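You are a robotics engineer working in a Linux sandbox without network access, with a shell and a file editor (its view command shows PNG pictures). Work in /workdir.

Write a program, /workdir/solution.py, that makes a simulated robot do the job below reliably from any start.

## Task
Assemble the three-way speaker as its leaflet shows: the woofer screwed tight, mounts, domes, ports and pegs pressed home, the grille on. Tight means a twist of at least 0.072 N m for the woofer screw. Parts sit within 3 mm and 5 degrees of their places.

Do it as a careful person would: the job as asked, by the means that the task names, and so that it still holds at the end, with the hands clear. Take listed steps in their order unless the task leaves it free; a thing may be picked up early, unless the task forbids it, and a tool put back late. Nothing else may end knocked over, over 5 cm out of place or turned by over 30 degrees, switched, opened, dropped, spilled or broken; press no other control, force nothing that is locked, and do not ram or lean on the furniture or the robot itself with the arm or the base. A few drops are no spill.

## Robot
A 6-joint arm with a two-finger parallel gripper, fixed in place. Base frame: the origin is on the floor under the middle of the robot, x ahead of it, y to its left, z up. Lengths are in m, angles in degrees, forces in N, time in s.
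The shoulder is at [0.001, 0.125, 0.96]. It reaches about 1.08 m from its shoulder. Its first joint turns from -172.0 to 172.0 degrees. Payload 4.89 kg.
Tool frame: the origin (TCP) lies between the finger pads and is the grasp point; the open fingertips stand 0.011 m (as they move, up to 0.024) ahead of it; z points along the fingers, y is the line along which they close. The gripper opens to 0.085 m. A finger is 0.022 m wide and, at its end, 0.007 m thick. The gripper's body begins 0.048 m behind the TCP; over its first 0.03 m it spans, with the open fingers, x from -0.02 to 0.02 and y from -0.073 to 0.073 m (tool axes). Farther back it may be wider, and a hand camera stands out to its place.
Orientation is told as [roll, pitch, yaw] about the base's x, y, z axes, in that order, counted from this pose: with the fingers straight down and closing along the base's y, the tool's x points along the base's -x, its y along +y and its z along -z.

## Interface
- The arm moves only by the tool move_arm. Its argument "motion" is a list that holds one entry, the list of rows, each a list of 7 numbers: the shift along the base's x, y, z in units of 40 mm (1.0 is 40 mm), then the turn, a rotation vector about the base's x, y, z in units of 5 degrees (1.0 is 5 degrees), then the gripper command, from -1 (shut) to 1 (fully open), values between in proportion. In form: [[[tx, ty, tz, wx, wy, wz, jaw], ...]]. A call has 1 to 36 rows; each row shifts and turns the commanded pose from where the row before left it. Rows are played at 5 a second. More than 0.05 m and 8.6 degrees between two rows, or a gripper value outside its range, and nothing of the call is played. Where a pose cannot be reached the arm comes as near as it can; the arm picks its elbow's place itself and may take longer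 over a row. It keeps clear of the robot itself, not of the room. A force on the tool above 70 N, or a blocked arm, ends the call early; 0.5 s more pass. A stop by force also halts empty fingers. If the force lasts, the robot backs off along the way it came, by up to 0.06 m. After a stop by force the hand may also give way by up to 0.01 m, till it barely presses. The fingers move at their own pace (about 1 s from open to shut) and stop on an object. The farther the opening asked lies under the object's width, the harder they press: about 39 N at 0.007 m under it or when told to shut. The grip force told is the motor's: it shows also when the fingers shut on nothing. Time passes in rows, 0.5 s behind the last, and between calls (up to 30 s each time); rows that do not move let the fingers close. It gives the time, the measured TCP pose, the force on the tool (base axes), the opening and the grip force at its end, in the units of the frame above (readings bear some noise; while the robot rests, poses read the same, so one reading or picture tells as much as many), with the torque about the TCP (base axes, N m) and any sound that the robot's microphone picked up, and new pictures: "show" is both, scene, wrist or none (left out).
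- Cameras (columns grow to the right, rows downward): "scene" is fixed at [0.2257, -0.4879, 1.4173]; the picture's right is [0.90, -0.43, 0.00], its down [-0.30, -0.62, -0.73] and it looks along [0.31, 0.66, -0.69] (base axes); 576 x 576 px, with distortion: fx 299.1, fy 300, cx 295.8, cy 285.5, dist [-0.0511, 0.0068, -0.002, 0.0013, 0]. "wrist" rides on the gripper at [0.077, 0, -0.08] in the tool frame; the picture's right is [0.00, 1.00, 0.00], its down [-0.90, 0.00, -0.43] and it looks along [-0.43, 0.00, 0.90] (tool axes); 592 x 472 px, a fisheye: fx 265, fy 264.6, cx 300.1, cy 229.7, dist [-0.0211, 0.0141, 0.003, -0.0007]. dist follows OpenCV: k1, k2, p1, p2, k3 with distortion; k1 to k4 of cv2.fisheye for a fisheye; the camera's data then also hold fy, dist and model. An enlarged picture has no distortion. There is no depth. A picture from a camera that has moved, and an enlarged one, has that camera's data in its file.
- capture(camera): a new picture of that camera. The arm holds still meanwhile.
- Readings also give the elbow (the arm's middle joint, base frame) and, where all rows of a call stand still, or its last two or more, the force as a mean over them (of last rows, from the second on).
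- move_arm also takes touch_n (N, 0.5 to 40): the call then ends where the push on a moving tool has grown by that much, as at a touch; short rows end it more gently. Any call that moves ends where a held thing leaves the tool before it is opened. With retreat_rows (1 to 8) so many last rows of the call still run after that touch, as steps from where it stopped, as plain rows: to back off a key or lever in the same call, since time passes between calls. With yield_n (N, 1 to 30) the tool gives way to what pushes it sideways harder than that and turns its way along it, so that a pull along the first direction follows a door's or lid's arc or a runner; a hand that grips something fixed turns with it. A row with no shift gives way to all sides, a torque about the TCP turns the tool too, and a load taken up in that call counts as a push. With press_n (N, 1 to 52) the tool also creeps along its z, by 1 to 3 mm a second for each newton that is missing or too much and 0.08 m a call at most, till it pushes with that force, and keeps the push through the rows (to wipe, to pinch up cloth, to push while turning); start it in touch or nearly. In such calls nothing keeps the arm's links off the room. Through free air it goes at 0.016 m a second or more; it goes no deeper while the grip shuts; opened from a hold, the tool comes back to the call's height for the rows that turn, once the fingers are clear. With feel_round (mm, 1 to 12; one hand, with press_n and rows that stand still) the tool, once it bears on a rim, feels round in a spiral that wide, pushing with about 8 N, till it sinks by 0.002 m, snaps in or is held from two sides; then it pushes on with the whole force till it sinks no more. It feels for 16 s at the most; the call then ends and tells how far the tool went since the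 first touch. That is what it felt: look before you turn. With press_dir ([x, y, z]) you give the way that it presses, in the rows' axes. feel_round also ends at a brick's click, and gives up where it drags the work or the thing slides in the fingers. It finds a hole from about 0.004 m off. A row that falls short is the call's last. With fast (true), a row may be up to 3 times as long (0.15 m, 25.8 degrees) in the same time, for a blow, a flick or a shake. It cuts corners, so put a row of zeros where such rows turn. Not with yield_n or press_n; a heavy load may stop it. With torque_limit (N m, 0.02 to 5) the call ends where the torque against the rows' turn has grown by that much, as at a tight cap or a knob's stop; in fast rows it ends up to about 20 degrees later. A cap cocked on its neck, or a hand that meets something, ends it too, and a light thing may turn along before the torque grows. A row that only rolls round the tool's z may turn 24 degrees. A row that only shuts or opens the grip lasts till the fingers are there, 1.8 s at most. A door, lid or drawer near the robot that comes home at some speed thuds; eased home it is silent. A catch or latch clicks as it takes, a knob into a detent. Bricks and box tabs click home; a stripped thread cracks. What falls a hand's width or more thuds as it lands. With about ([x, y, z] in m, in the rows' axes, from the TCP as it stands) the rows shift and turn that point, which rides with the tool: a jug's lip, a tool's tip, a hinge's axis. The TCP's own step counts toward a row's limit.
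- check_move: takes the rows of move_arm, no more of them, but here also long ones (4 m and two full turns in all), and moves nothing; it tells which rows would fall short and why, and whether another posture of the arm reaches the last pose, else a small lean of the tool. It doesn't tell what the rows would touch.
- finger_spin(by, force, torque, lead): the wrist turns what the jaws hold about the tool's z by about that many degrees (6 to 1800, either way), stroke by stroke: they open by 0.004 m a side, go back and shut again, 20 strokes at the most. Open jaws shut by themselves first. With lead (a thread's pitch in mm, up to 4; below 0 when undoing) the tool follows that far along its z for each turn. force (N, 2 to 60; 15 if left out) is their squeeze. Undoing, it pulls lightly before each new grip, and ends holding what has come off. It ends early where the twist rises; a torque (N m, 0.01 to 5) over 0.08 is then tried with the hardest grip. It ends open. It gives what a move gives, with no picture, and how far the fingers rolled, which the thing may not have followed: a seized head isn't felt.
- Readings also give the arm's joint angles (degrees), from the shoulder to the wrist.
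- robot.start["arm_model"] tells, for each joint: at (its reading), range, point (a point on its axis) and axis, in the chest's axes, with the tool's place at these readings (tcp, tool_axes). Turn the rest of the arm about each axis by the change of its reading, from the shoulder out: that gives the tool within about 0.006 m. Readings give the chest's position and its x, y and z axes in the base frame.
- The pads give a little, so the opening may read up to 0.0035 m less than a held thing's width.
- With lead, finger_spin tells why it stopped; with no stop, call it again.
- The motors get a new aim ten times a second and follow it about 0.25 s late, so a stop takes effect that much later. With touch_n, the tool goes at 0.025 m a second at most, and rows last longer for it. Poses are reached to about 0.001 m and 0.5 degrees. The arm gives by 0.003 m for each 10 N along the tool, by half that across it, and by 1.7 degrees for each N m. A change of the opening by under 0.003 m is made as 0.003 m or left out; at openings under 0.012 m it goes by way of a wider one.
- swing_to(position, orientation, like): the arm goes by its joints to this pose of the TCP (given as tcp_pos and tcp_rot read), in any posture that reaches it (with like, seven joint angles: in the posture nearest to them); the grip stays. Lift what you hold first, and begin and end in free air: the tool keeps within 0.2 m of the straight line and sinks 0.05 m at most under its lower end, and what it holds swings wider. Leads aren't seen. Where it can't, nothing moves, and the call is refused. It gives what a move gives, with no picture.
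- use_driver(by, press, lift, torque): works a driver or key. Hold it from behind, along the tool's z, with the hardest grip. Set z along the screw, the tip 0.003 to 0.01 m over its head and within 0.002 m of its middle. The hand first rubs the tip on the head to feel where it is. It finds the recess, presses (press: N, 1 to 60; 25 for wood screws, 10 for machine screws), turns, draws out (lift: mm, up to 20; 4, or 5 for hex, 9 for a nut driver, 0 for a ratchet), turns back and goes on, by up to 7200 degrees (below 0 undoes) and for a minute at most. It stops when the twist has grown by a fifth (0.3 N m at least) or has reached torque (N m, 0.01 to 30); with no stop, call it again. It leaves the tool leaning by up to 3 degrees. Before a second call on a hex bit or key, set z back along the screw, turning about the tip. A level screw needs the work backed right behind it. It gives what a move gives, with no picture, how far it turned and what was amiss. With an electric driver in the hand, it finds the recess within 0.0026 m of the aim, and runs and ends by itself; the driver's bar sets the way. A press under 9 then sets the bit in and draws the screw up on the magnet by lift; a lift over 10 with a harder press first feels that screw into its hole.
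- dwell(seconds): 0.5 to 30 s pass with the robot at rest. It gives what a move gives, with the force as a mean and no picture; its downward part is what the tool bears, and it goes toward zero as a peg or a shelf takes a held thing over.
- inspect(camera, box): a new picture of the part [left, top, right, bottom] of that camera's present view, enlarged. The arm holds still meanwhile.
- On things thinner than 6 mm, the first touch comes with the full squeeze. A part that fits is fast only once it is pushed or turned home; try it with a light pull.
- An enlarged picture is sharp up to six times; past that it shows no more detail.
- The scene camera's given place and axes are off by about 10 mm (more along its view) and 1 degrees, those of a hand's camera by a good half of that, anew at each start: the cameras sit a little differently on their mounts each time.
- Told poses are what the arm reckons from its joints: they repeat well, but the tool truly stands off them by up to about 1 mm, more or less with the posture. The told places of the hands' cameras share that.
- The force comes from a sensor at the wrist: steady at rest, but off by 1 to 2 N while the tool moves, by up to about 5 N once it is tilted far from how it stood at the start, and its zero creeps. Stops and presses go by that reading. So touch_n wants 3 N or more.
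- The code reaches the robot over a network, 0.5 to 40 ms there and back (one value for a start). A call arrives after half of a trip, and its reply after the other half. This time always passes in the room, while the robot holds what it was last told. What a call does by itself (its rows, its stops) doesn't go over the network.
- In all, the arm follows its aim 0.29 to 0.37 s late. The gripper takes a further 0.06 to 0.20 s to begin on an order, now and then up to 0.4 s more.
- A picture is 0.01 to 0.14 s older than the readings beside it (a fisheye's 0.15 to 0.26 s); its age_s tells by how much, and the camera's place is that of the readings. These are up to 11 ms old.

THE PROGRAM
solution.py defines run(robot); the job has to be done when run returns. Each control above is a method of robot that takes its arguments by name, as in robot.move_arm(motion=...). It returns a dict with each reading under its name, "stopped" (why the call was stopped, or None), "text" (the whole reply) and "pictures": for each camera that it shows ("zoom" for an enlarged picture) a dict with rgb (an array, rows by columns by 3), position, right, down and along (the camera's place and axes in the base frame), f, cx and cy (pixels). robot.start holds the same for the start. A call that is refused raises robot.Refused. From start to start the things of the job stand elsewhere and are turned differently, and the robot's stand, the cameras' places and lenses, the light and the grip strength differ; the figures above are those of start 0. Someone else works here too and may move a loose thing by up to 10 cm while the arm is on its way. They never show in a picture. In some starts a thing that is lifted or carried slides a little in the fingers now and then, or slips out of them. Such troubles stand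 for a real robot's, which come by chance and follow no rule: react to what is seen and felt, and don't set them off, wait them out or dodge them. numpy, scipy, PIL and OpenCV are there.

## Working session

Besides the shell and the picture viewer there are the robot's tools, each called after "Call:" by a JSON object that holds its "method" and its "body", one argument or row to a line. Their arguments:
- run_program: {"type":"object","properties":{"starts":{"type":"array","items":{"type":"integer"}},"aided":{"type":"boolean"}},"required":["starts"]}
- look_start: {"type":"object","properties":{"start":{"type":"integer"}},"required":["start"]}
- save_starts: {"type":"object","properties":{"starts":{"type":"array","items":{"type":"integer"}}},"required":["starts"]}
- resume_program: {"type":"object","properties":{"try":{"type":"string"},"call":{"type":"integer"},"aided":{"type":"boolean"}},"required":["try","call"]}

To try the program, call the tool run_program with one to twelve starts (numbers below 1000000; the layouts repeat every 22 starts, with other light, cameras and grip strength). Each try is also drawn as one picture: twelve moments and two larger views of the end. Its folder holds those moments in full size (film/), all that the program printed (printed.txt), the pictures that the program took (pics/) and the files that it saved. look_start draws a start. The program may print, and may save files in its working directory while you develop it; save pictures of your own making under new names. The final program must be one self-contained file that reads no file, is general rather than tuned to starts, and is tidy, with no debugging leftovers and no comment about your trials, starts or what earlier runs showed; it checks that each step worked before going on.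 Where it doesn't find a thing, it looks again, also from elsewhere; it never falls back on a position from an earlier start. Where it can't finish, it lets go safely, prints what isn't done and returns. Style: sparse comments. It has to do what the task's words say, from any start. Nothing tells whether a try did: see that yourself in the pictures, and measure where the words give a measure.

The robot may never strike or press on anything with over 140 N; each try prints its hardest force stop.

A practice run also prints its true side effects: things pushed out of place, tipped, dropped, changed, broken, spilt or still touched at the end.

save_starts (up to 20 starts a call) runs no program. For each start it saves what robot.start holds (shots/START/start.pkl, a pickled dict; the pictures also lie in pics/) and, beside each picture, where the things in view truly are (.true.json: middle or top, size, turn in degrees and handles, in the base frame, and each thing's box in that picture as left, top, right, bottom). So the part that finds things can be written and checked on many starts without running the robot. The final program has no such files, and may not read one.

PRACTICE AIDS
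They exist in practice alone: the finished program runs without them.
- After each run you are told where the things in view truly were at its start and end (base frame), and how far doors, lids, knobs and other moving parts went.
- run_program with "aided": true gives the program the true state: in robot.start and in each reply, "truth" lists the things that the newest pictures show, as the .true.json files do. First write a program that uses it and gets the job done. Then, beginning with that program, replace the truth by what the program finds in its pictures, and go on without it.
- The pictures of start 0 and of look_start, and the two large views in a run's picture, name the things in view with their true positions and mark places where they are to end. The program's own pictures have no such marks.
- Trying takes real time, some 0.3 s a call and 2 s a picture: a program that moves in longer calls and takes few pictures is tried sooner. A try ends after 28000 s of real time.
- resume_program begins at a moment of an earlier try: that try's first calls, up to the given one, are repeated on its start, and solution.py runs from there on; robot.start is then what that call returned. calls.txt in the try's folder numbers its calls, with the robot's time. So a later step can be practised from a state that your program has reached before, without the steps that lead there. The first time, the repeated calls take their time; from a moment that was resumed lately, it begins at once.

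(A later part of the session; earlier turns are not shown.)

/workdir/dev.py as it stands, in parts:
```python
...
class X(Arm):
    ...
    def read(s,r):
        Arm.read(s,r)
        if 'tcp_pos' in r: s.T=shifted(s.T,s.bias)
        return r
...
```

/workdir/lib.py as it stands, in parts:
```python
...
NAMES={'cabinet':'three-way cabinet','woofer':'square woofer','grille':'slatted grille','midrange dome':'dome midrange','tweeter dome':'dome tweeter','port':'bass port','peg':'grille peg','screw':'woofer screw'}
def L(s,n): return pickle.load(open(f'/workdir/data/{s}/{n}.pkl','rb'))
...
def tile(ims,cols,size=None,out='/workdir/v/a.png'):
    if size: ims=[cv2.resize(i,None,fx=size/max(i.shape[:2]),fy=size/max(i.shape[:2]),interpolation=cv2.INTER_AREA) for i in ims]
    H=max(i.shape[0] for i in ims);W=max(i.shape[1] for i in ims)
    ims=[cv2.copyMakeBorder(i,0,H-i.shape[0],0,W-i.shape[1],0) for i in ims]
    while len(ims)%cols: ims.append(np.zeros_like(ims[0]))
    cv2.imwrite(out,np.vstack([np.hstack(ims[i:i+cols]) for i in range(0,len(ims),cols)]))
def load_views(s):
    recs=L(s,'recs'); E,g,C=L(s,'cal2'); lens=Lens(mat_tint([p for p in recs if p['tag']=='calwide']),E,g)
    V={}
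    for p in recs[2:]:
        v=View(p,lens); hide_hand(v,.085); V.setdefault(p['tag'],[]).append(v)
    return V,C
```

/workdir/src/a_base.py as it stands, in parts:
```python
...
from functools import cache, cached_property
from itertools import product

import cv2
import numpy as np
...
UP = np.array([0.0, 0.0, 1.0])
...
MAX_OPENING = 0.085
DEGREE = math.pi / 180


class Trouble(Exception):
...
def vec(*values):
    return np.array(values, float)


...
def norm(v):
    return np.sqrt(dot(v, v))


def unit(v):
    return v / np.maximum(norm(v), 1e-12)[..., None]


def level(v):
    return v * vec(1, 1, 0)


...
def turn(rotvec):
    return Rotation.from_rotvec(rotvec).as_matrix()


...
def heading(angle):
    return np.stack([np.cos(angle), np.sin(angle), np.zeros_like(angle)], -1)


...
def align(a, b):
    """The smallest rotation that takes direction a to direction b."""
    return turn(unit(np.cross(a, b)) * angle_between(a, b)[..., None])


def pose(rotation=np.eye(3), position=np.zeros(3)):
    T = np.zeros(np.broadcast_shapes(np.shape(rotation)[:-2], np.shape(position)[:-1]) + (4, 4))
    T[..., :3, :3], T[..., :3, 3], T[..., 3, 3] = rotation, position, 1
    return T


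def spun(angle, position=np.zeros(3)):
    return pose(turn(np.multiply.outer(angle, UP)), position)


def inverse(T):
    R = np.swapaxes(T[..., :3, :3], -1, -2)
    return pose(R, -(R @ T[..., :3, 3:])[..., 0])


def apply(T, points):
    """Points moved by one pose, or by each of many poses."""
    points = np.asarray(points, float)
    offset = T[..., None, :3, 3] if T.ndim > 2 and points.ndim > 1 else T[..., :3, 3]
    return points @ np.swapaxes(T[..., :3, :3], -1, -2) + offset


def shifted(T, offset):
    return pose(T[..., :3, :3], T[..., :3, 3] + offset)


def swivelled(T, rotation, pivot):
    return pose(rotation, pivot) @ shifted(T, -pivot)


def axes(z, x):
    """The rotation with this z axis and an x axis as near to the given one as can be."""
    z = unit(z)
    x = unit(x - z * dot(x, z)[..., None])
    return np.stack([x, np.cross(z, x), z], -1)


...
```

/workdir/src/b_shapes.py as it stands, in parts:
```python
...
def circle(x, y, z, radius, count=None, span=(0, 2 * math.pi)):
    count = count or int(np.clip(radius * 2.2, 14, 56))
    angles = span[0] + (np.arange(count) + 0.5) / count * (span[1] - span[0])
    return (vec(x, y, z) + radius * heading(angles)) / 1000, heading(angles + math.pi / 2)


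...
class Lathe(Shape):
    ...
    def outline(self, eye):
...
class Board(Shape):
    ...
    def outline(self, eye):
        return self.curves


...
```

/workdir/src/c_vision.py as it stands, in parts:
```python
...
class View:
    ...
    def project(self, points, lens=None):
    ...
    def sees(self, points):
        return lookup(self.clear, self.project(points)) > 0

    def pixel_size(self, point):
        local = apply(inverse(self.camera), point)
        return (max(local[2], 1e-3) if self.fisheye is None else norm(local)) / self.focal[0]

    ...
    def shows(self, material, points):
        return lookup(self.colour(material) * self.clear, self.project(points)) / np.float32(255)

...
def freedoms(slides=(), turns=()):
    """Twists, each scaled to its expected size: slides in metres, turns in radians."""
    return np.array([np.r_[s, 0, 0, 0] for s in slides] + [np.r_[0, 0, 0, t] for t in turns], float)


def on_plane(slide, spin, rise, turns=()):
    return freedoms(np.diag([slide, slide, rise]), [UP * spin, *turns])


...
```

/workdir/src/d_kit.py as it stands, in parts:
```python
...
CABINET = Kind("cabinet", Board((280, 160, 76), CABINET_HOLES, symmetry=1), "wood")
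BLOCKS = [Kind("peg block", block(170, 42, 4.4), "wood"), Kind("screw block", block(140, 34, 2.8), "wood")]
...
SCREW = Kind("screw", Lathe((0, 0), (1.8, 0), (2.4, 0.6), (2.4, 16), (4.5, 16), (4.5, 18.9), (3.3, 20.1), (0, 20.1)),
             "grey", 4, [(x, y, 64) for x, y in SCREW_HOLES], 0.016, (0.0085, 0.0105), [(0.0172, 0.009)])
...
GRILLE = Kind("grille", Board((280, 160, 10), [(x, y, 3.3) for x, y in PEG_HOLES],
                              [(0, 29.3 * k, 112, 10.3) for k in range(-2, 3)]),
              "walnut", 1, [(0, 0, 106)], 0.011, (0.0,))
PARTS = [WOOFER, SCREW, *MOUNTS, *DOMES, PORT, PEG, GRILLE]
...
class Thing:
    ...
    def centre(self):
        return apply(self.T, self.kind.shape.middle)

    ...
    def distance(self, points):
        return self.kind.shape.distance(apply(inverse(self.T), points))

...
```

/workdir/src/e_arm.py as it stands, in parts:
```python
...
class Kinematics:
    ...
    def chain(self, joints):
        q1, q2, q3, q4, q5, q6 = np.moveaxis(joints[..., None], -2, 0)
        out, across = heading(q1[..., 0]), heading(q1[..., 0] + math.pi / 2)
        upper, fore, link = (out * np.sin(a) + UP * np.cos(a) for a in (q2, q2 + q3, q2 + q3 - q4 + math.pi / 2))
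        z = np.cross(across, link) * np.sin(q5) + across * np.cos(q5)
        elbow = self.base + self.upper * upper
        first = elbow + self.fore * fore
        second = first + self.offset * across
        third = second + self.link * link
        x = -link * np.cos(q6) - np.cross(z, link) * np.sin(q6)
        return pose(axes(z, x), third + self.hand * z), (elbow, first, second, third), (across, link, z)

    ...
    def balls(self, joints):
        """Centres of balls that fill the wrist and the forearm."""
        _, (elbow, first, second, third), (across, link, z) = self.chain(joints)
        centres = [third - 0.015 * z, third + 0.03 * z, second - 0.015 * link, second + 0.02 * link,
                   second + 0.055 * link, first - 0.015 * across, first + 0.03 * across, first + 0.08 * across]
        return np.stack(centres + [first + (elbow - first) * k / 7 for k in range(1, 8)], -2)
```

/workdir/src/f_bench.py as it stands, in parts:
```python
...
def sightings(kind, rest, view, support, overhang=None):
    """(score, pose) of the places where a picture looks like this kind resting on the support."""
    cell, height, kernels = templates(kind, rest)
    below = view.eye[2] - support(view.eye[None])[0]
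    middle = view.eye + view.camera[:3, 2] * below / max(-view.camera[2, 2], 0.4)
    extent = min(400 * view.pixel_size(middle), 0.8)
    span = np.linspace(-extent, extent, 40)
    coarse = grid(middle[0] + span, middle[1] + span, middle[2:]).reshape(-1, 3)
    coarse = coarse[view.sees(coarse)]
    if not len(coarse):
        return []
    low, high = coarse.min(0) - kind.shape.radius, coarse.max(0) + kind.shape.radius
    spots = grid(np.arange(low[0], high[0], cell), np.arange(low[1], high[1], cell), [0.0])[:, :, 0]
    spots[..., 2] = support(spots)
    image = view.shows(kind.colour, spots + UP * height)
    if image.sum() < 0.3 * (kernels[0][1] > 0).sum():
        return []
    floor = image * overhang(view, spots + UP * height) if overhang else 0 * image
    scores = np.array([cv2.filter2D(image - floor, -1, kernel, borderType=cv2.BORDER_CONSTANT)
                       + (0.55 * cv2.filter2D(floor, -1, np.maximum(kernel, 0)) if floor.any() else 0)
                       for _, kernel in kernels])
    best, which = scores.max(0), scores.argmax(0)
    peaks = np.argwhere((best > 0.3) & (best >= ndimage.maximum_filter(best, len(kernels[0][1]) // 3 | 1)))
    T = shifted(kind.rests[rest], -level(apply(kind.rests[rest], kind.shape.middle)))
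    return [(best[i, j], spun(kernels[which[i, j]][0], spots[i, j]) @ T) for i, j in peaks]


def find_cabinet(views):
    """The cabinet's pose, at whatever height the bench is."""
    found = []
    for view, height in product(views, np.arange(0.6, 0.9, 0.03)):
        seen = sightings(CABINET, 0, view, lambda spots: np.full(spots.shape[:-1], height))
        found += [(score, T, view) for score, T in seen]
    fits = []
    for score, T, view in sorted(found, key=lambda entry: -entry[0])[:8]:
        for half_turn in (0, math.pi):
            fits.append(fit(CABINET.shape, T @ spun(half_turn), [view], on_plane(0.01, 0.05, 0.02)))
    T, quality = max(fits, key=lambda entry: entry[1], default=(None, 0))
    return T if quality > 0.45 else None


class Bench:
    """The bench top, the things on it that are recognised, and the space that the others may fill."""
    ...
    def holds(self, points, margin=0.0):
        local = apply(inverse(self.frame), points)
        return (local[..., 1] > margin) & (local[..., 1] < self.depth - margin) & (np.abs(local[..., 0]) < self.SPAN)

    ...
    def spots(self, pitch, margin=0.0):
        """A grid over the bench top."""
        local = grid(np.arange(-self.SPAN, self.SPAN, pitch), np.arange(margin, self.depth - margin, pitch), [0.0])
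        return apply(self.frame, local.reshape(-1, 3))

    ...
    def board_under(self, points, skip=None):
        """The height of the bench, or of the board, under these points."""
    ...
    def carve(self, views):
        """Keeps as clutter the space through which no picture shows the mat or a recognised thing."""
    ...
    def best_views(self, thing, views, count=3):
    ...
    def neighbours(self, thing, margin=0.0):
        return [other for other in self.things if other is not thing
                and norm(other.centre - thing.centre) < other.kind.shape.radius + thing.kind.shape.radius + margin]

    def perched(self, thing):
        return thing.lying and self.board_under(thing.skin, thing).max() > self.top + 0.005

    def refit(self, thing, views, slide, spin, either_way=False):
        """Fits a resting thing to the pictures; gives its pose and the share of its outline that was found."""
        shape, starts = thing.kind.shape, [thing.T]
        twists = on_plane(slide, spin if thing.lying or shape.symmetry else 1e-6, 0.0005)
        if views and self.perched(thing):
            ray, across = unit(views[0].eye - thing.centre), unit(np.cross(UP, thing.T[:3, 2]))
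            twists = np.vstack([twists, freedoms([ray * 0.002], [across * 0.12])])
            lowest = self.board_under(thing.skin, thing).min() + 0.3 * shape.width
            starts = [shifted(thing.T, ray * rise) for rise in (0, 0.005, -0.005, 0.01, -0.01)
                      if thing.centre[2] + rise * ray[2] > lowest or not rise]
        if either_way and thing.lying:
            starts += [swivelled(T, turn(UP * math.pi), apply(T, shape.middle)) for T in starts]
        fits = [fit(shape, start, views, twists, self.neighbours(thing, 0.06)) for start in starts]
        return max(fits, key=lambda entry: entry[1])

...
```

```bash
cd /workdir; cat o1 o2 | tr '\n' ' '; ls runs | head -40 | tr '\n' ' '; echo; for r in 015 016 017 018 019; do echo == $r; tail -c 1500 runs/${r}_start1/printed.txt; done; head -c 1500 runs/019_start1/calls.txt
```

```text
0 57 1 62 2 52 3 45 4 53 5 46 6 56 7 51 8 46 9 55 10 62 11 59 12 61 13 53 14 45 15 54 16 45 17 49 18 45 19 60 20 61 21 46 003_start1 004_start1 005_start1 006_start1 007_start1 008_start1 009_start1 010_start1 011_start1 012_start1 013_start1 014_start1 015_start1 016_start1 017_start1 018_start1 019_start1 020_start0 020_start2 020_start3 020_start4 021_start20 021_start3 022_start0 022_start1 022_start10 022_start2 022_start4 022_start5 022_start6 022_start7 022_start8 022_start9 023_start11 023_start12 023_start13 023_start14 023_start15 023_start16 023_start17 
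== 015
shut |  | p [0.7453 0.4297 0.825 ] err [0. 0. 0.] F [-0.3, 0.0, 0.5] [-0.07, 0.22, 0.37] M [-0.01, -0.05, -0.01] w 0.0088 26.6 {}
rest |  | p [0.7453 0.4297 0.825 ] err [0. 0. 0.] F [0.2, 0.1, 0.2] [-0.16, 0.15, 0.36] M [-0.01, 0.03, 0.02] w 0.0088 26.6 {}
5 [-0.01, -0.08, 0.04] [-0.21, -0.07, 0.3] [165.0] None
10 [0.01, -0.07, 0.02] [-0.08, 0.09, 0.42] [165.0] None
15 [-0.07, -0.11, 0.05] [-0.36, 0.17, 0.25] [165.0] None
20 [-0.03, -0.1, 0.0] [-0.32, 0.18, 0.32] [165.0] None
25 [-0.06, -0.04, 0.01] [-0.11, 0.04, 0.06] [165.0] None
30 [0.01, -0.09, 0.02] [-1.11, -0.59, 0.08] [165.0] None
35 [-0.09, -0.07, 0.05] [-0.04, -1.32, -0.03] [164.0] None
40 [-0.09, -0.07, 0.05] [0.37, -2.28, 0.18] [164.0] None
45 [-0.15, -0.08, 0.05] [0.48, -2.25, 0.23] [164.0] None
50 [-0.09, -0.11, 0.01] [0.28, -2.38, 0.0] [164.0] None
55 [-0.16, -0.13, 0.03] [0.2, -2.6, 0.06] [164.0] None
60 [-0.09, -0.06, 0.04] [-0.23, -2.76, 0.4] [164.0] None
65 [-0.04, -0.03, 0.03] [-0.16, -2.48, 0.01] [163.0] None
70 [-0.08, -0.03, 0.03] [-2.3, -1.88, 0.63] [163.0] None
== 016
0.05 3 m0 0.02 stopped in row 2: the torque grew by the amount asked; the commanded pose is now the measured one [-0.05, -0.03, -0.03] [-0.2, 0.3, 0.1] [165.0] 0.4
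0.07 3 m0 0.003 stopped in row 2: the torque grew by the amount asked; the commanded pose is now the measured one [-0.01, -0.01, -0.04] [0.0, 0.2, 0.3] [165.0] 0.2
0.09 3 m0 0.0 stopped in row 3: the torque grew by the amount asked; the commanded pose is now the measured one [-0.02, -0.1, -0.02] [-0.6, 0.1, 0.6] [165.0] 1.4
0.12 3 m0 0.017 None [-0.07, -0.02, 0.06] [-1.2, -0.4, 0.6] [165.0] 29.6
0.07 8 m0 -0.007 stopped in row 2: the torque grew by the amount asked; the commanded pose is now the measured one [-0.1, -0.02, -0.01] [0.1, 0.1, 0.2] [165.0] 1.3
0.12 8 m0 0.013 None [-0.09, -0.03, 0.02] [-2.8, -4.0, 0.9] [164.0] 79.7
0.16 8 m0 0.003 None [-0.13, 0.0, 0.04] [-2.7, -3.5, 0.8] [164.0] 79.8
0.07 -3 m0 0.007 stopped in row 3: the torque grew by the amount asked; the commanded pose is now the measured one [-0.01, -0.03, 0.05] [-0.3, 0.3, 0.4] [164.0] 4.7
0.1 -3 m0 -0.003 None [-0.03, 0.1, -0.01] [-0.7, 3.1, -0.2] [-174.0] 29.4
== 017
free 0.03 3  [-0.04, -0.09, 0.01] 30.1
free 0.05 3  [-0.08, -0.01, 0.01] 29.8
free 0.05 3  [-0.04, 0.01, 0.0] 30.1
free 0.07 3  [-0.09, -0.03, 0.0] 30.0
free 0.07 3  [-0.07, -0.08, 0.0] 30.0
free 0.09 3  [-0.1, -0.02, 0.01] 29.9
free 0.07 8  [-0.06, -0.02, -0.01] 80.1
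zero -0.003125 0.004635124054434789
[0.09, 0.08, 0.08, 0.06, 0.07, 0.06, 0.04, 0.05, 0.03, 0.03, 0.01, 0.03, 0.04, 0.04, 0.07, 0.07] 0.04615384615384616 [164.0]
spin |  | p [0.7447 0.429  0.825 ] err [0. 0. 0.] F [-0.6, 0.7, 0.1] [-0.58, 0.77, 0.13] M [-0.1, -0.09, -0.01] w 0.0147 0.1 {'fingers rolled': 180.0, 'strokes': 3}
None 426.9 [162.0]
spin |  | p [0.7451 0.4293 0.8246] err [0. 0. 0.] F [0.1, 0.9, 0.6] [0.19, 0.67, 0.3] M [-0.12, -0.01, 0.01] w 0.0147 0.1 {'fingers rolled': 180.0, 'strokes': 3}
None 447.8 [161.0]
== 018
26]  
 tip [  0.16  -0.05 -24.41] F [-0.25, 0.24, 0.31]  
 tip [ -0.04  -0.05 -25.71] F [-0.26, 0.33, 0.32]  
 tip [  0.16  -0.15 -26.71] F [-0.26, 0.47, 0.36]  
 tip [ -0.04  -0.05 -27.71] F [-0.28, 0.59, 0.26]  
 tip [ -0.04  -0.05 -27.71] F [-0.28, 0.61, 0.2]  
 tip [ -0.04  -0.15 -28.91] F [-0.15, 0.58, 0.22]  
 tip [ -0.04  -0.05 -29.51] F [-0.19, 0.31, 0.27]  
 tip [  0.06  -0.15 -30.91] F [-0.05, 0.45, 0.22]  
 tip [ -0.04  -0.05 -31.81] F [-0.3, 0.6, 0.1]  
 tip [  0.16  -0.15 -32.41] F [-0.19, 0.52, 1.43]  
 tip [  0.22  -0.03 -32.51] F [-0.59, 0.29, 4.36]  
 tip [  0.42   0.07 -32.51] F [-0.9, 0.1, 6.16]  
 tip [  0.42   0.07 -32.51] F [-1.36, -0.07, 7.88]  
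 tip [  0.42   0.17 -32.51] F [-1.41, 0.06, 8.22]  
 tip [  0.42   0.27 -32.61] F [-1.93, -0.3, 10.03]  
press touch at 1.77 [0.1, 0.4, 1.5]
press 8 1.67 [-1.6, -0.6, 7.8] 0.0464 None  414.0
press 14 1.47 [-2.8, -1.1, 13.5] 0.0467 None  416.0
press 20 1.07 [-4.4, -1.8, 20.2] 0.048 None  417.9
press 32 -0.33 [-7.3, -2.9, 32.9] 0.0499 None  419.8
force: [-7.3, -2.9, 32.9]
mean force: [-6.68, -2.47, 29.07]
moment: [-0.3, 0.15, -0.03]
grip_width: 0.0499
grasp_force: 8.6
joint angles: [26.8, 56.4, 0.0, 53.1, 109.6, 90.2, 6.4]
elbow: [0.373, 0.1661, 1.1948]
joints allow a turn about the tool's z of: [160.0, -180.0]
chest position: [-0.0009, -0.0005, 0.9601]
chest axes: [[1.0, 0.0, 0.001], [0.0, 1.0, 0.0006], [-0.001, -0.0006, 1.0]]
heard: snap
locate 0.99 [0.7334 0.4897 0.7619] [0. 0. 1.]
[ -0.2932   0.0687 -33.984 ]
== 019
1.05, 0.7] M [0.03, -0.11, -0.07] w 0.0347 27.2 {}
inhand p1 0.94 [ 0.18 -0.02  0.3 ] [-0.08 -0.05  0.07]
inhand p2 0.96 [-0.04 -0.    0.07] [-0.01 -0.02  0.01]
 tip [ 0.35  0.14 -3.46] F [-1.79, -0.99, 1.28]  
 tip [  0.25   0.24 -10.26] F [-2.01, -0.73, 1.09]  
 tip [  0.25   0.44 -16.66] F [-2.01, -0.66, 1.47]  
 tip [  0.35   0.24 -22.46] F [-1.96, -1.18, 1.59]  
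 tip [  0.35   0.34 -28.46] F [-1.82, -1.39, 1.68]  
press touch at 1.35 [-0.3, 0.3, 1.7]
press 8 1.25 [1.2, 1.0, 6.7] 0.02 None  631.2
press 14 1.15 [-3.0, 0.7, 14.2] 0.02 None  633.1
press 20 0.35 [-4.0, -1.5, 20.0] 0.0203 None snap 635.1
press 32 0.25 [-4.0, -1.6, 32.8] 0.0208 None  637.0
locate 0.76 [0.6681 0.4835 0.751 ] [0. 0. 1.]
[  0.2911   0.0837 -44.8817]
locate 0.89 [0.6596 0.3143 0.7274] [-0.37   -0.929   0.0031]
shut |  | p [0.6428 0.2731 0.7452] err [ 0.  -0.1  0.4] F [-1.4, -1.8, 3.2] [-1.62, -2.01, 2.89] M [0.12, -0.18, -0.08] w 0.0141 26.8 {'stops so far': '1, the hardest at 70 N'}
inhand g1 0.76 [0.03 0.15 0.06] [-0.41 -0.36  0.4 ]
inhand g2 0.77 [-0.   -0.05  0.1 ] [ 0.03  0.02 -0.02]
 tip [0.33 0.6  0.99] F [-1.67, -1.7, 0.48]  
 tip [ 0.5   0.42 -0.88] F [-1.54, -1.51, 2.01]  
 tip [ 0.48  0.35 -2.24] F [-1.35, -1.46, 4.66]  
 tip [ 0.55  0.38 -3.11] F [-1.53, -1.4, 6.11]  
 tip [ 0.6   0.38 -4.68] F [-1.91, -1.42, 8.66]  
 tip [ 0.47  0.5  -5.25] F [-1.99, -1.49, 11.1]  
 tip [ 0.33  0.33 -5.89] F [-2.22, -1.71, 13.5]  
locate 0.63 [0.6137 0.5103 0.788 ] [0. 0. 1.]
[ 0.1094  0.0949 -7.948 ]
1 0.0 s inspect
2 2.2 s move_arm
3 4.1 s move_arm
4 5.0 s move_arm
5 6.1 s move_arm
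6 8.2 s move_arm
7 9.2 s dwell
8 10.2 s dwell
9 11.3 s move_arm
10 12.7 s move_arm
11 13.8 s move_arm
12 15.5 s move_arm
13 16.6 s dwell
14 17.6 s dwell
15 18.7 s move_arm
16 20.0 s move_arm
17 21.1 s move_arm
18 22.9 s move_arm
19 23.9 s dwell
20 24.9 s dwell
21 26.1 s move_arm
22 27.4 s move_arm
23 28.5 s move_arm
24 30.3 s move_arm
25 31.3 s dwell
26 32.3 s dwell
27 33.4 s move_arm
28 34.6 s move_arm
29 35.7 s move_arm
30 37.5 s move_arm
31 38.5 s dwell
32 39.5 s dwell
33 40.6 s move_arm
34 42.0 s move_arm
35 43.1 s move_arm
36 45.0 s move_arm
37 46.0 s dwell
38 47.0 s dwell
39 48.2 s move_arm
40 49.9 s move_arm
41 51.6 s move_arm
42 57.4 s move_arm
43 59.1 s move_arm
44 59.1 s inspect
45 63.3 s move_arm
46 64.8 s move_arm
47 66.3 s move_arm
48 66.3 s inspect
49 66.4 s inspect
50 67.6 s move_arm
51 68.7 s move_arm
52 71.6 s move_arm
53 73.1 s move_arm
54 73.1 s inspect
55 74.3 s move_arm
56 76.2 s move_arm
57 78.2 s move_arm
58 79.5 s move_arm
59 79.5 s inspect
60 82.2 s move_arm
61 82.2 s inspect
62 83.6 s move_arm
63 84.9 s move_arm
64 86.9 s move_arm
65 87.8 s move_arm
66 91.3 s move_arm
67 92.6 s move_arm
68 92.7 s inspect
69 93.6 s move_arm
70 95.7 s move_arm
71 97.0 s move_arm
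72 97.1 s inspect
73 98.0 s move_arm
74 101.3 s move_arm
75 102.6 s move_arm
76 102.7 s inspect
77 102.7 s inspect
78 104.8 s move_arm
79 106.6 s move_arm
80 106.6 s inspect
81 107.9 s move_arm
82 110.6 s move_a
```

```bash
cd /workdir; cat solution.py | head -80
```

```text
import sys
sys.path.insert(0,'/workdir')
from dev import *
def run(robot):
    a=Arm(robot); C=told_camera(robot.start['pictures']['scene'])
    mid=apply(C,(0.05,-0.05,.5))
    for k in range(4):
        R=tool_rotation(C[:3,1],turn(C[:3,1]*k*math.pi/2)@C[:3,0]); T=pose(R,mid+R[:,2]*.1)
        if not a.kin.solve(T): print('no',k); continue
        a.joint(T); a.scene(mid,.2,'hand')
        if k==1: a.grip(.02); a.scene(mid,.2,'hand'); a.wide('w'); a.grip(.085)
    a.save()
```

```bash
cd /workdir; cat > t23.py <<'E'
from lib import *
R=sum((L(s,'cands') for s in range(22)),[])
for r in R:
    r['L']=np.median(r['like']); r['N']=np.median(r['notmat']); r['R']=np.median(r['ring'])
pc=lambda x: np.percentile(x,[0,5,50,95,100]).round(2) if len(x) else None
for k in PARTS:
    rows=[r for r in R if r['kind']==k.name]
    if k is SCREW:
        T=[r for r in rows if r['q']>.2 and r['R']>.5 and r['score']>.4 and r['remote']<.7];F=[r for r in rows if not any(r is t for t in T)]
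        print('screw per layout',[sum(r['s']==s for r in T) for s in range(22)])
    else:
        T=[r for r in rows if r['err']<.005]; F=[r for r in rows if r['err']>.012]
    print(k.name,len(T),'of',22*k.count,'false',len(F),'rank',max(r['rank'] for r in T), 'near misses',[(r['s'],round(r['err']*1000)) for r in rows if .005<=r['err']<=.012])
    for f in ['score','q','L','N','R','remote']: print('   ',f,pc([r[f] for r in T]),pc([r[f] for r in F]))
E
python3 t23.py
```

```text
woofer 22 of 22 false 264 rank 0 near misses []
    score [0.74 0.75 0.78 0.81 0.83] [0.32 0.33 0.38 0.55 0.63]
    q [0.89 0.89 0.95 0.98 0.99] [0.   0.03 0.13 0.23 0.31]
    L [0.48 0.48 0.55 0.57 0.59] [0.   0.24 0.59 0.93 0.99]
    N [0.98 0.98 0.98 1.   1.  ] [0.08 0.26 0.66 1.   1.  ]
    R [0.78 0.84 1.   1.   1.  ] [0.   0.25 0.5  0.78 1.  ]
    remote [0.19 0.2  0.26 0.29 0.3 ] [0.11 0.21 0.47 0.74 0.8 ]
screw per layout [6, 6, 4, 6, 5, 5, 5, 5, 4, 4, 4, 4, 5, 6, 5, 4, 4, 4, 5, 4, 4, 4]
screw 103 of 88 false 315 rank 18 near misses []
    score [0.56 0.63 0.76 0.83 0.87] [0.55 0.57 0.62 0.71 0.77]
    q [0.2  0.23 0.38 0.45 0.47] [0.   0.1  0.24 0.33 0.46]
    L [0.37 0.56 0.64 0.91 0.96] [0.   0.   0.88 0.99 1.  ]
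    N [0.39 0.6  0.69 0.92 0.98] [0.   0.36 0.97 1.   1.  ]
    R [0.5  0.54 1.   1.   1.  ] [0.   0.   0.4  0.74 1.  ]
    remote [0.12 0.14 0.25 0.39 0.64] [0.05 0.09 0.22 0.54 0.7 ]
midrange mount 22 of 22 false 264 rank 0 near misses []
    score [0.87 0.91 0.94 0.96 0.97] [0.45 0.5  0.56 0.88 0.96]
    q [0.84 0.88 0.93 1.   1.  ] [0.   0.02 0.11 0.23 0.29]
    L [0.93 0.93 0.96 0.97 0.98] [0.   0.18 0.46 0.76 0.93]
    N [0.95 0.96 0.98 0.99 1.  ] [0.   0.32 0.66 1.   1.  ]
    R [0.75 0.95 1.   1.   1.  ] [0.   0.   0.43 0.98 1.  ]
    remote [0.16 0.16 0.22 0.44 0.45] [0.06 0.07 0.23 0.76 0.87]
tweeter mount 22 of 22 false 264 rank 1 near misses []
    score [0.74 0.8  0.92 0.94 0.94] [0.53 0.55 0.58 0.75 0.8 ]
    q [0.77 0.78 0.93 0.97 1.  ] [0.01 0.03 0.11 0.28 0.36]
    L [0.9  0.92 0.95 0.97 0.98] [0.   0.17 0.54 0.8  0.95]
    N [0.92 0.95 0.98 0.99 0.99] [0.   0.3  0.89 1.   1.  ]
    R [0.55 0.81 1.   1.   1.  ] [0.   0.   0.31 0.81 1.  ]
    remote [0.13 0.14 0.19 0.32 0.34] [0.05 0.06 0.19 0.69 0.84]
midrange dome 22 of 22 false 264 rank 2 near misses []
    score [0.8  0.84 0.89 0.93 0.94] [0.56 0.59 0.69 0.93 0.96]
    q [0.6  0.61 0.68 0.73 0.73] [0.05 0.09 0.17 0.38 0.49]
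    L [0.83 0.88 0.97 1.   1.  ] [0.   0.21 0.52 0.95 1.  ]
    N [0.9  0.93 0.98 1.   1.  ] [0.07 0.22 0.59 1.   1.  ]
    R [0.6  0.63 1.   1.   1.  ] [0.   0.   0.72 1.   1.  ]
    remote [0.16 0.19 0.24 0.42 0.43] [0.06 0.07 0.22 0.64 0.68]
tweeter dome 22 of 22 false 264 rank 1 near misses []
    score [0.65 0.73 0.84 0.88 0.92] [0.55 0.57 0.61 0.85 0.95]
    q [0.57 0.66 0.74 0.82 0.82] [0.01 0.09 0.17 0.41 0.67]
    L [0.92 0.92 0.97 1.   1.  ] [0.   0.21 0.62 0.93 0.97]
    N [0.93 0.94 0.99 1.   1.  ] [0.   0.4  0.93 1.   1.  ]
    R [0.69 0.82 1.   1.   1.  ] [0.   0.   0.54 0.82 1.  ]
    remote [0.16 0.19 0.33 0.45 0.46] [0.05 0.05 0.19 0.45 0.81]
port 43 of 44 false 286 rank 2 near misses [(21, 12)]
    score [0.7  0.72 0.82 0.89 0.91] [0.57 0.59 0.63 0.72 0.81]
    q [0.61 0.72 0.81 0.87 0.91] [0.03 0.07 0.16 0.26 0.37]
    L [0.91 0.92 0.94 0.97 0.98] [0.   0.   0.6  0.89 0.99]
    N [0.96 0.96 0.98 0.99 0.99] [0.   0.   0.76 1.   1.  ]
    R [0.61 0.71 1.   1.   1.  ] [0.   0.   0.54 1.   1.  ]
    remote [0.13 0.15 0.25 0.44 0.51] [0.06 0.08 0.27 0.65 0.75]
peg 82 of 88 false 149 rank 8 near misses [(2, 11), (11, 10), (13, 7), (17, 10), (21, 9)]
    score [0.33 0.58 0.77 0.89 0.92] [0.3  0.34 0.44 0.55 0.89]
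    q [0.46 0.64 0.74 0.82 0.85] [0.01 0.04 0.11 0.26 0.49]
    L [0.39 0.49 0.73 0.8  0.83] [0.   0.   0.   0.79 0.96]
    N [0.99 0.99 1.   1.   1.  ] [0.   0.   0.64 1.   1.  ]
    R [0.13 0.38 0.74 1.   1.  ] [0.   0.07 0.53 1.   1.  ]
    remote [0.15 0.16 0.29 0.48 0.5 ] [0.11 0.16 0.41 0.51 0.54]
grille 22 of 22 false 1 rank 0 near misses []
    score [0.66 0.67 0.79 0.88 0.89] [0.3 0.3 0.3 0.3 0.3]
    q [0.68 0.71 0.81 0.87 0.88] [0.32 0.32 0.32 0.32 0.32]
    L [0.67 0.68 0.7  0.74 0.74] [0.41 0.41 0.41 0.41 0.41]
    N [0.99 1.   1.   1.   1.  ] [0.54 0.54 0.54 0.54 0.54]
    R [0.63 0.63 0.86 1.   1.  ] [0.91 0.91 0.91 0.91 0.91]
    remote [0.29 0.31 0.34 0.37 0.37] [0.47 0.47 0.47 0.47 0.47]
```

```bash
cd /workdir; cat > t23.py <<'E'
from lib import *
R=sum((L(s,'cands') for s in range(22)),[])
for r in R:
    r['L']=np.median(r['like']); r['N']=np.median(r['notmat']); r['R']=np.median(r['ring'])
show=lambda r:(r['rank'],*[round(float(r[f]),2) for f in ['score','q','L','N','R','remote']])
for s in range(22):
    rows=sorted([r for r in R if r['kind']=='screw' and r['s']==s],key=lambda r:-(r['score']+r['q']+r['R']))
    print(s,[show(r) for r in rows[2:5]])
for r in R:
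    if r['kind'] in('peg','port') and .005<=r['err']<.03 and r['q']>.3: print(r['s'],r['kind'],round(r['err']*1000),show(r))
    if r['kind'] in('peg','tweeter dome') and .03<r['err'] and r['q']>.4: print('false',r['s'],r['kind'],round(r['err']*1000),show(r))
E
python3 t23.py
```

```text
0 [(2, 0.73, 0.39, 0.58, 0.65, 0.97, 0.35), (4, 0.71, 0.37, 0.59, 0.6, 1.0, 0.22), (13, 0.56, 0.22, 0.66, 0.72, 0.68, 0.33)]
1 [(3, 0.7, 0.39, 0.61, 0.64, 1.0, 0.48), (6, 0.66, 0.4, 0.54, 0.7, 1.0, 0.37), (15, 0.6, 0.13, 0.01, 0.01, 0.96, 0.31)]
2 [(2, 0.77, 0.31, 0.65, 0.69, 1.0, 0.12), (1, 0.78, 0.3, 0.6, 0.6, 1.0, 0.38), (9, 0.63, 0.36, 0.94, 0.95, 0.45, 0.65)]
3 [(3, 0.74, 0.39, 0.58, 0.59, 1.0, 0.32), (2, 0.74, 0.38, 0.62, 0.67, 0.99, 0.24), (9, 0.64, 0.15, 0.22, 0.23, 0.79, 0.61)]
4 [(1, 0.77, 0.37, 0.64, 0.69, 1.0, 0.2), (3, 0.72, 0.41, 0.58, 0.63, 1.0, 0.21), (7, 0.68, 0.17, 0.8, 0.8, 0.73, 0.3)]
5 [(2, 0.78, 0.38, 0.65, 0.68, 1.0, 0.22), (8, 0.69, 0.42, 0.53, 0.77, 1.0, 0.13), (4, 0.71, 0.36, 0.96, 0.96, 0.53, 0.22)]
6 [(1, 0.8, 0.34, 0.6, 0.62, 1.0, 0.27), (3, 0.76, 0.33, 0.64, 0.69, 1.0, 0.16), (6, 0.7, 0.3, 0.9, 0.91, 0.61, 0.25)]
7 [(7, 0.7, 0.39, 0.58, 0.62, 0.99, 0.39), (2, 0.72, 0.35, 0.6, 0.71, 1.0, 0.15), (6, 0.7, 0.41, 0.97, 0.98, 0.45, 0.67)]
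8 [(1, 0.81, 0.31, 0.62, 0.64, 1.0, 0.39), (3, 0.74, 0.37, 0.63, 0.65, 0.99, 0.28), (16, 0.58, 0.37, 0.93, 0.93, 0.41, 0.18)]
9 [(2, 0.75, 0.38, 0.63, 0.69, 1.0, 0.15), (5, 0.72, 0.41, 0.61, 0.63, 1.0, 0.38), (7, 0.7, 0.16, 0.51, 0.51, 0.76, 0.44)]
10 [(1, 0.78, 0.35, 0.6, 0.63, 1.0, 0.25), (5, 0.68, 0.4, 0.49, 0.69, 1.0, 0.14), (6, 0.68, 0.09, 0.01, 0.0, 1.0, 0.48)]
11 [(0, 0.79, 0.36, 0.63, 0.67, 1.0, 0.19), (2, 0.75, 0.37, 0.61, 0.63, 1.0, 0.31), (7, 0.68, 0.03, 0.0, 0.0, 0.78, 0.19)]
12 [(4, 0.74, 0.41, 0.61, 0.65, 1.0, 0.33), (2, 0.76, 0.39, 0.56, 0.58, 0.98, 0.27), (6, 0.63, 0.09, 0.0, 0.0, 1.0, 0.34)]
13 [(4, 0.75, 0.4, 0.65, 0.71, 1.0, 0.23), (2, 0.78, 0.3, 0.59, 0.65, 1.0, 0.18), (9, 0.66, 0.09, 0.0, 0.0, 1.0, 0.32)]
14 [(1, 0.78, 0.35, 0.62, 0.64, 1.0, 0.26), (3, 0.74, 0.33, 0.55, 0.57, 1.0, 0.26), (16, 0.59, 0.04, 0.0, 0.0, 1.0, 0.36)]
15 [(1, 0.77, 0.33, 0.68, 0.71, 1.0, 0.25), (4, 0.71, 0.38, 0.56, 0.64, 1.0, 0.15), (2, 0.77, 0.19, 0.76, 0.79, 0.53, 0.21)]
16 [(5, 0.67, 0.39, 0.66, 0.9, 1.0, 0.15), (2, 0.78, 0.41, 0.71, 0.92, 0.7, 0.19), (7, 0.64, 0.16, 0.77, 0.79, 0.67, 0.2)]
17 [(2, 0.76, 0.35, 0.66, 0.78, 1.0, 0.15), (1, 0.78, 0.32, 0.64, 0.67, 1.0, 0.26), (17, 0.58, 0.08, 0.0, 0.0, 1.0, 0.29)]
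18 [(3, 0.76, 0.37, 0.65, 0.7, 1.0, 0.37), (2, 0.78, 0.33, 0.61, 0.64, 1.0, 0.16), (12, 0.61, 0.09, 0.0, 0.0, 1.0, 0.53)]
19 [(1, 0.76, 0.37, 0.62, 0.65, 1.0, 0.2), (5, 0.72, 0.39, 0.59, 0.73, 0.99, 0.15), (3, 0.73, 0.33, 0.9, 0.93, 0.41, 0.3)]
20 [(2, 0.79, 0.39, 0.61, 0.62, 1.0, 0.28), (3, 0.7, 0.36, 0.58, 0.61, 1.0, 0.22), (13, 0.62, 0.07, 0.02, 0.0, 1.0, 0.4)]
21 [(1, 0.81, 0.33, 0.67, 0.72, 1.0, 0.36), (3, 0.69, 0.21, 0.67, 0.67, 0.69, 0.23), (4, 0.65, 0.09, 0.0, 0.0, 0.77, 0.4)]
false 1 tweeter dome 344 (5, 0.66, 0.46, 0.94, 0.96, 0.69, 0.15)
false 1 tweeter dome 343 (10, 0.58, 0.67, 0.92, 0.93, 0.63, 0.66)
false 2 tweeter dome 495 (6, 0.62, 0.47, 0.94, 0.94, 0.69, 0.22)
false 2 tweeter dome 396 (12, 0.59, 0.59, 0.92, 0.94, 0.66, 0.65)
2 peg 11 (2, 0.76, 0.51, 0.38, 0.87, 0.64, 0.43)
false 3 tweeter dome 184 (2, 0.67, 0.48, 0.94, 0.97, 0.81, 0.32)
false 4 tweeter dome 335 (4, 0.64, 0.43, 0.94, 0.96, 0.73, 0.19)
false 6 tweeter dome 368 (4, 0.64, 0.41, 0.96, 0.96, 0.83, 0.15)
false 7 tweeter dome 150 (2, 0.74, 0.48, 0.94, 0.95, 0.47, 0.24)
false 8 tweeter dome 584 (5, 0.61, 0.45, 0.95, 0.97, 0.82, 0.34)
false 9 tweeter dome 242 (9, 0.59, 0.48, 0.95, 0.97, 0.69, 0.24)
false 11 tweeter dome 335 (4, 0.67, 0.42, 0.92, 0.93, 0.69, 0.28)
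11 peg 10 (5, 0.51, 0.35, 0.62, 0.99, 0.57, 0.26)
false 12 tweeter dome 387 (5, 0.62, 0.47, 0.94, 0.97, 0.74, 0.24)
13 peg 7 (0, 0.88, 0.44, 0.75, 0.92, 0.65, 0.22)
15 peg 15 (1, 0.87, 0.49, 0.46, 0.98, 0.64, 0.31)
15 peg 20 (4, 0.54, 0.44, 0.56, 0.96, 0.53, 0.29)
false 16 tweeter dome 488 (3, 0.66, 0.47, 0.93, 0.95, 0.76, 0.19)
false 17 tweeter dome 479 (10, 0.58, 0.54, 0.94, 0.95, 0.58, 0.65)
17 peg 10 (3, 0.69, 0.31, 0.61, 0.79, 0.97, 0.47)
20 peg 14 (0, 0.89, 0.47, 0.51, 0.91, 0.64, 0.43)
21 peg 9 (4, 0.62, 0.36, 0.34, 0.78, 0.96, 0.34)
```

```bash
cd /workdir; cat > t24.py <<'E'
from lib import *
K={k.name:k for k in PARTS}; ims=[]
for s,name in [(2,'peg'),(11,'peg'),(13,'peg'),(15,'peg'),(17,'peg'),(20,'peg'),(21,'peg'),(21,'port')]:
    V,C=load_views(s); th=L(s,'truth'); views=sum(V.values(),[]); b=Bench(Thing(CABINET,C),vec(.06,0,.96),V['calwide']+V['survey'])
    R=[r for r in L(s,'cands') if r['kind']==name]
    for x in th:
        if x['name']==NAMES[name]:
            c=vec(*x['centre']); r=min(R,key=lambda r:norm(r['c']-c))
            if norm(r['c']-c)>.005:
                print(s,name,c,(r['c']-c)*1000,r['rank'],r['score'],r['q'])
                t=Thing(K[name],r['T'])
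                for v in b.best_views(Thing(SCREW,pose(np.eye(3),c)),views,3):
                    u=v.project(c); sc=130/(.055/v.pixel_size(c))
                    im=cv2.warpAffine(v.rgb[...,::-1],np.array([[sc,0,130-u[0]*sc],[0,sc,130-u[1]*sc]]),(260,260),flags=cv2.INTER_CUBIC)
                    P,_=t.kind.shape.outline(apply(inverse(t.T),v.eye))
                    for q in (v.project(apply(t.T,P))-u)*sc+130: cv2.circle(im,(int(q[0]*8),int(q[1]*8)),6,(255,0,255),-1,cv2.LINE_AA,3)
                    cv2.putText(im,f'{s}',(2,14),0,.5,(0,0,255),1); ims.append(im)
tile(ims,6)
E
python3 t24.py
```

```text
2 peg [0.388 0.482 0.727] [-3.275  -5.0117  9.5231] 2 0.7564886808395386 0.5105042016806722
13 peg [0.584 0.589 0.736] [ 0.0494 -3.9986  6.1827] 0 0.8824331164360046 0.4441687344913151
15 peg [0.472 0.62  0.727] [-4.4325  5.1539 13.1471] 1 0.8658533096313477 0.4880694143167028
17 peg [0.348 0.54  0.727] [ 9.023   5.0082 -0.5624] 3 0.6866303086280823 0.3050847457627119
20 peg [ 0.922 -0.034  0.727] [-1.7429  4.2628 13.3151] 0 0.8915895819664001 0.47058823529411764
21 peg [0.566 0.343 0.727] [0.7703 8.8489 0.1556] 4 0.6185238361358643 0.3556581986143187
21 port [ 0.947 -0.11   0.736] [ 9.4761 -6.5387 -0.4873] 1 0.7079598307609558 0.25396825396825395
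```

View /workdir/v/a.png

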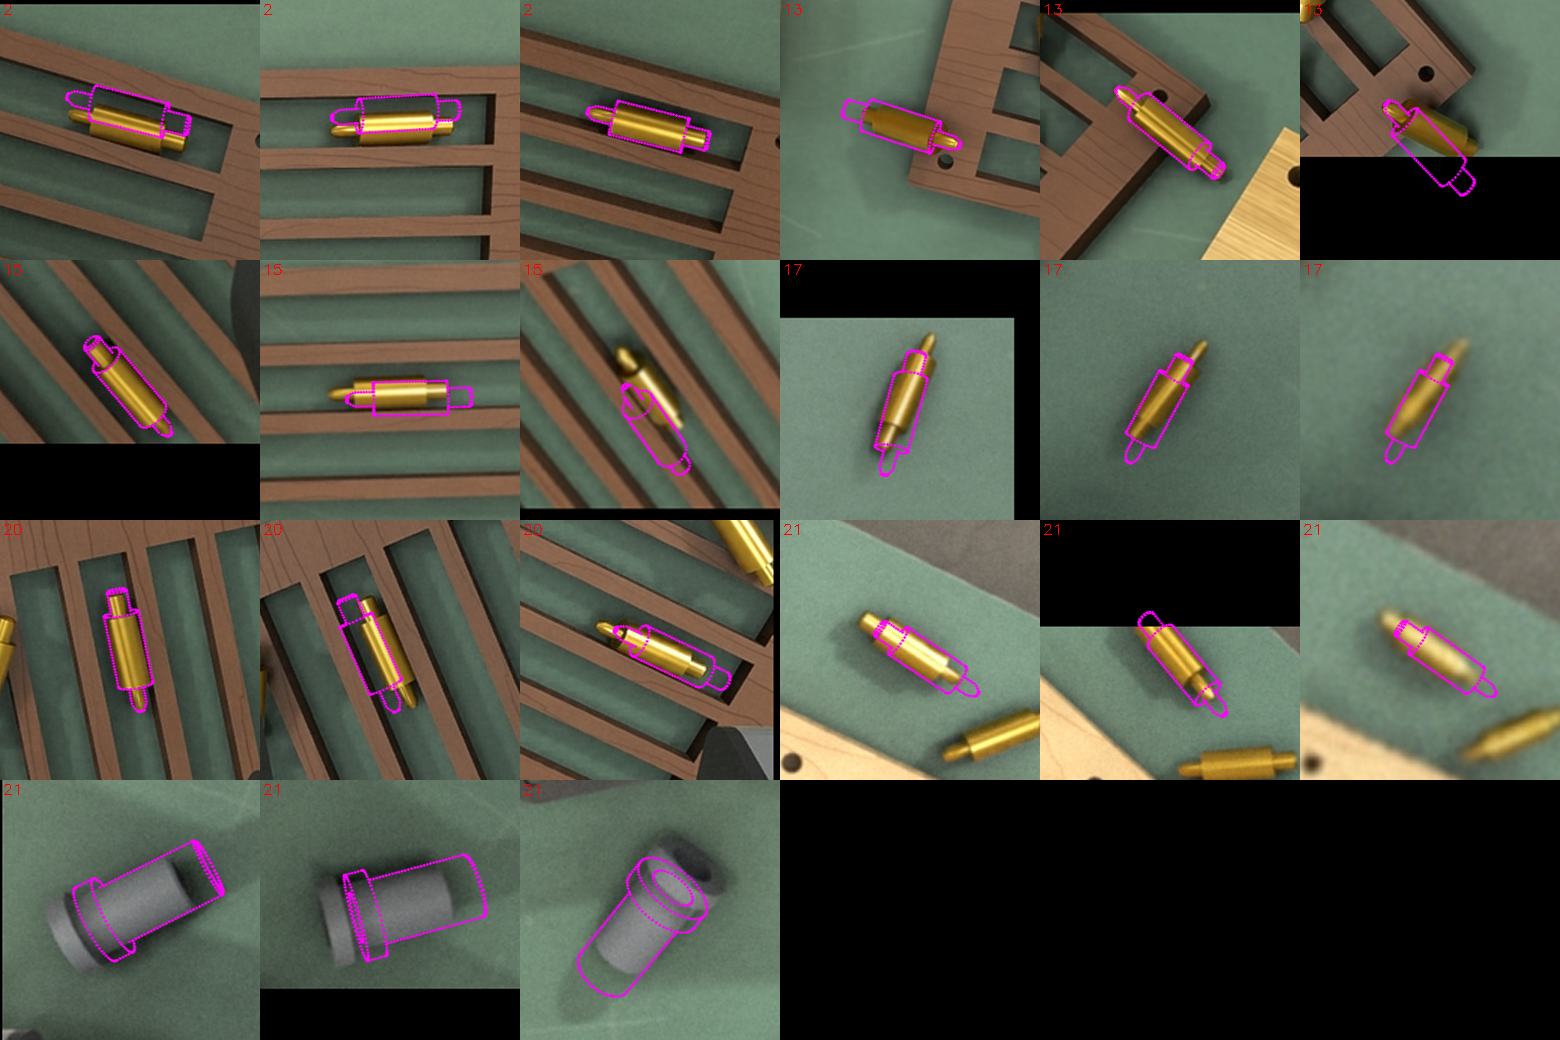

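```bash
cd /workdir; python3 - <<'E'
p='src/f_bench.py'; s=open(p).read()
a=s.index('    def refit(self'); 
s=s[:a]+'''    def guesses(self, thing, eye):
        """The poses that a lying thing may be taken for from one side."""
        shape, axis, ray = thing.kind.shape, thing.T[:3, 2], unit(eye - thing.centre)
        if self.perched(thing):
            low, high = vec(self.top, self.board_under(thing.skin, thing).max()) + shape.width / 2
            poses = [shifted(swivelled(thing.T, align(axis, unit(level(axis)) + UP * slope), thing.centre),
                             ray * (low + share * (high - low) - thing.centre[2]) / ray[2])
                     for share, slope in ((0, 0), (0.5, 0), (1, 0), (0.7, 0.4), (0.7, -0.4))]
        else:
            poses = [shifted(thing.T, level(axis) * shape.height * share) for share in (-0.17, 0.17)]
        poses.insert(0, thing.T)
        return poses + [swivelled(T, turn(UP * math.pi), apply(T, shape.middle)) for T in poses]

    def refit(self, thing, views, slide, spin, afresh=False):
        """Fits a resting thing to the pictures; gives its pose and the share of its outline that was found."""
        shape = thing.kind.shape
        twists = on_plane(slide, spin if thing.lying or shape.symmetry else 1e-6, 0.0005)
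        if self.perched(thing):
            ray, across = unit(views[0].eye - thing.centre), unit(np.cross(UP, thing.T[:3, 2]))
            twists = np.vstack([twists, freedoms([ray * 0.0015], [across * 0.1])])
        starts = self.guesses(thing, views[0].eye) if afresh and thing.lying else [thing.T]
        return max((fit(shape, T, views, twists, self.neighbours(thing, 0.06)) for T in starts), key=second)

    def footing(self, thing, views):
        """How much of what surrounds a thing is the mat or a board."""
        around = thing.centre + 1.15 * thing.kind.shape.radius * heading(np.arange(0, 6.28, 0.2))
        on_board = np.mean(self.board_under(around, thing) > self.top + 0.005)
        return max(share_of("mat", around, views), on_board * self.perched(thing))

    def overlaps(self, thing):
        return any((other.distance(thing.skin) < -0.002).mean() > 0.12 or norm(other.centre - thing.centre) < 0.006
                   for other in self.neighbours(thing))

    def missing(self, kind):
        return kind.count - sum(thing.kind is kind for thing in self.things)

    def matches(self, kind, rest, views):
        """(thing, score) for the likeliest places of a kind in the pictures."""
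        small, radius = kind.shape.width < 0.03, kind.shape.radius
        seen = [(T, score, view) for view in views if (view.fisheye is None) == small
                for T, score in sightings(kind, rest, view, self.board_under, self.overhang)]
        tried = []
        for T, score, view in sorted(seen, key=second, reverse=True):
            thing = Thing(kind, T)
            if (any(norm(thing.centre - centre) < 0.7 * radius for centre in tried) or not self.holds(thing.centre, -0.01)
                    or self.footing(thing, [view]) < 0.15 or self.overlaps(thing)):
                continue
            thing.views = [view] + [other for other in self.best_views(thing, views) if other is not view][:2]
            slide, spin = 0.0008 + 0.03 * radius, min(0.1, 0.005 / radius)
            thing.T, quality = self.refit(thing, thing.views, slide, spin)
            if thing.lying and quality > 0.15 and share_of(kind.colour, thing.skin, thing.views) > 0.2:
                thing.T, quality = self.refit(thing, thing.views, slide, spin, afresh=True)
            footing, remote = self.footing(thing, thing.views), max(norm(thing.centre - self.cabinet.centre) - 0.5, 0)
            credible = quality > 0.18 and footing > 0.6 if kind is SCREW else quality > 0.42
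            if credible and share_of(kind.colour, thing.skin, thing.views) > 0.3:
                yield thing, score + quality + footing * (kind is SCREW) - 2 * remote
            tried.append(thing.centre)
            if len(tried) > 2 * self.missing(kind) + 4:
                return

    def detect(self, kinds, views, rest=0):
        """Adds the best matches of these kinds to the things, as far as any are missing."""
        found = [entry for kind in kinds if self.missing(kind) and rest < len(kind.rests)
                 for entry in self.matches(kind, rest, views)]
        for thing, _ in sorted(found, key=second, reverse=True):
            if self.missing(thing.kind) and not self.overlaps(thing):
                self.things.append(thing)
'''
s=s.replace('"""(score, pose) of the places where','"""(pose, score) of the places where')
s=s.replace("return [(best[i, j], spun(kernels[which[i, j]][0], spots[i, j]) @ T) for i, j in peaks]","return [(spun(kernels[which[i, j]][0], spots[i, j]) @ T, best[i, j]) for i, j in peaks]")
s=s.replace('''        found += [(score, T, view) for score, T in seen]
    fits = []
    for score, T, view in sorted(found, key=lambda entry: -entry[0])[:8]:''','''        found += [(T, score, view) for T, score in seen]
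    fits = []
    for T, _, view in sorted(found, key=second, reverse=True)[:8]:''')
s=s.replace('''    T, quality = max(fits, key=lambda entry: entry[1], default=(None, 0))
    return T if quality > 0.45 else None''','''    T, quality = max(fits, key=second, default=(None, 0))
    return T if quality > 0.65 else None


def share_of(material, points, views):
    return float(np.median([view.shows(material, points).sum() / max(view.sees(points).sum(), 1) for view in views]))''')
open(p,'w').write(s)
p='src/a_base.py'; s=open(p).read()
s=s.replace("from itertools import product\n","from itertools import product\nfrom operator import itemgetter\n").replace("DEGREE = math.pi / 180\n","DEGREE = math.pi / 180\nsecond = itemgetter(1)\n")
open(p,'w').write(s)
p='src/e_arm.py'; s=open(p).read()
s=s.replace('''        first = elbow + self.fore * fore
        second = first + self.offset * across
        third = second + self.link * link''','''        inner = elbow + self.fore * fore
        middle = inner + self.offset * across
        outer = middle + self.link * link''').replace("return pose(axes(z, x), third + self.hand * z), (elbow, first, second, third), (across, link, z)","return pose(axes(z, x), outer + self.hand * z), (elbow, inner, middle, outer), (across, link, z)")
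a=s.index('        _, (elbow, first, second, third)')
s=s[:a]+'''        _, (elbow, inner, middle, outer), (across, link, z) = self.chain(joints)
        centres = [outer - 0.015 * z, outer + 0.03 * z, middle - 0.015 * link, middle + 0.02 * link,
                   middle + 0.055 * link, inner - 0.015 * across, inner + 0.03 * across, inner + 0.08 * across]
        return np.stack(centres + [inner + (elbow - inner) * k / 7 for k in range(1, 8)], -2)
'''
open(p,'w').write(s)
p='src/d_kit.py'; s=open(p).read()
s=s.replace('"walnut", 1, [(0, 0, 106)], 0.011, (0.0,))','"walnut", 1, [(0, 0, 106)], 0.011, (0.0,), [(0.006, 0.038)], (0.010, 0.022))')
open(p,'w').write(s)
E
cat > t16.py <<'E'
from lib import *
for s in map(int,sys.argv[1:]):
    V,C=load_views(s); th=L(s,'truth'); t0=time.time()
    wides=V['calwide']+V['survey']; zooms=V['cal']+V['tile']
    b=Bench(Thing(CABINET,C),vec(.06,0,.96),wides)
    b.detect([GRILLE,*BLOCKS],wides); t1=time.time()
    b.detect(PARTS,zooms+wides); t2=time.time()
    b.carve(wides+zooms); t3=time.time()
    bad=[]
    for t in b.things[1:]:
        c=[vec(*x['centre']) for x in th if x['name']==NAMES.get(t.kind.name,t.kind.name)]
        e=min([norm((x-t.centre)) for x in c],default=0)*1000
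        if e>3.5 and "block" not in t.kind.name: bad.append((t.kind.name,round(float(e),1)))
    print(s,'depth',round(b.depth,2),'missing',[k.name for k in PARTS+BLOCKS if b.missing(k)],bad,np.round([t1-t0,t2-t1,t3-t2],1),flush=True)
    pickle.dump(([(t.kind.name,t.T) for t in b.things],b.frame,b.depth,np.packbits(b.filled),b.filled.shape),open(f'data/{s}/bench.pkl','wb'))
E
export OMP_NUM_THREADS=1 OPENBLAS_NUM_THREADS=1; (python3 t16.py 2 13 15 17 0 1 3 4 5 6 7 > o1 2>&1 &  python3 t16.py 20 21 8 9 10 11 12 14 16 18 19 > o2 2>&1; wait); cat o1 o2
```

```text
Still running in the background as job /tmp/bash_jobs.1000/e713457e45e4 (pid 4169).
```

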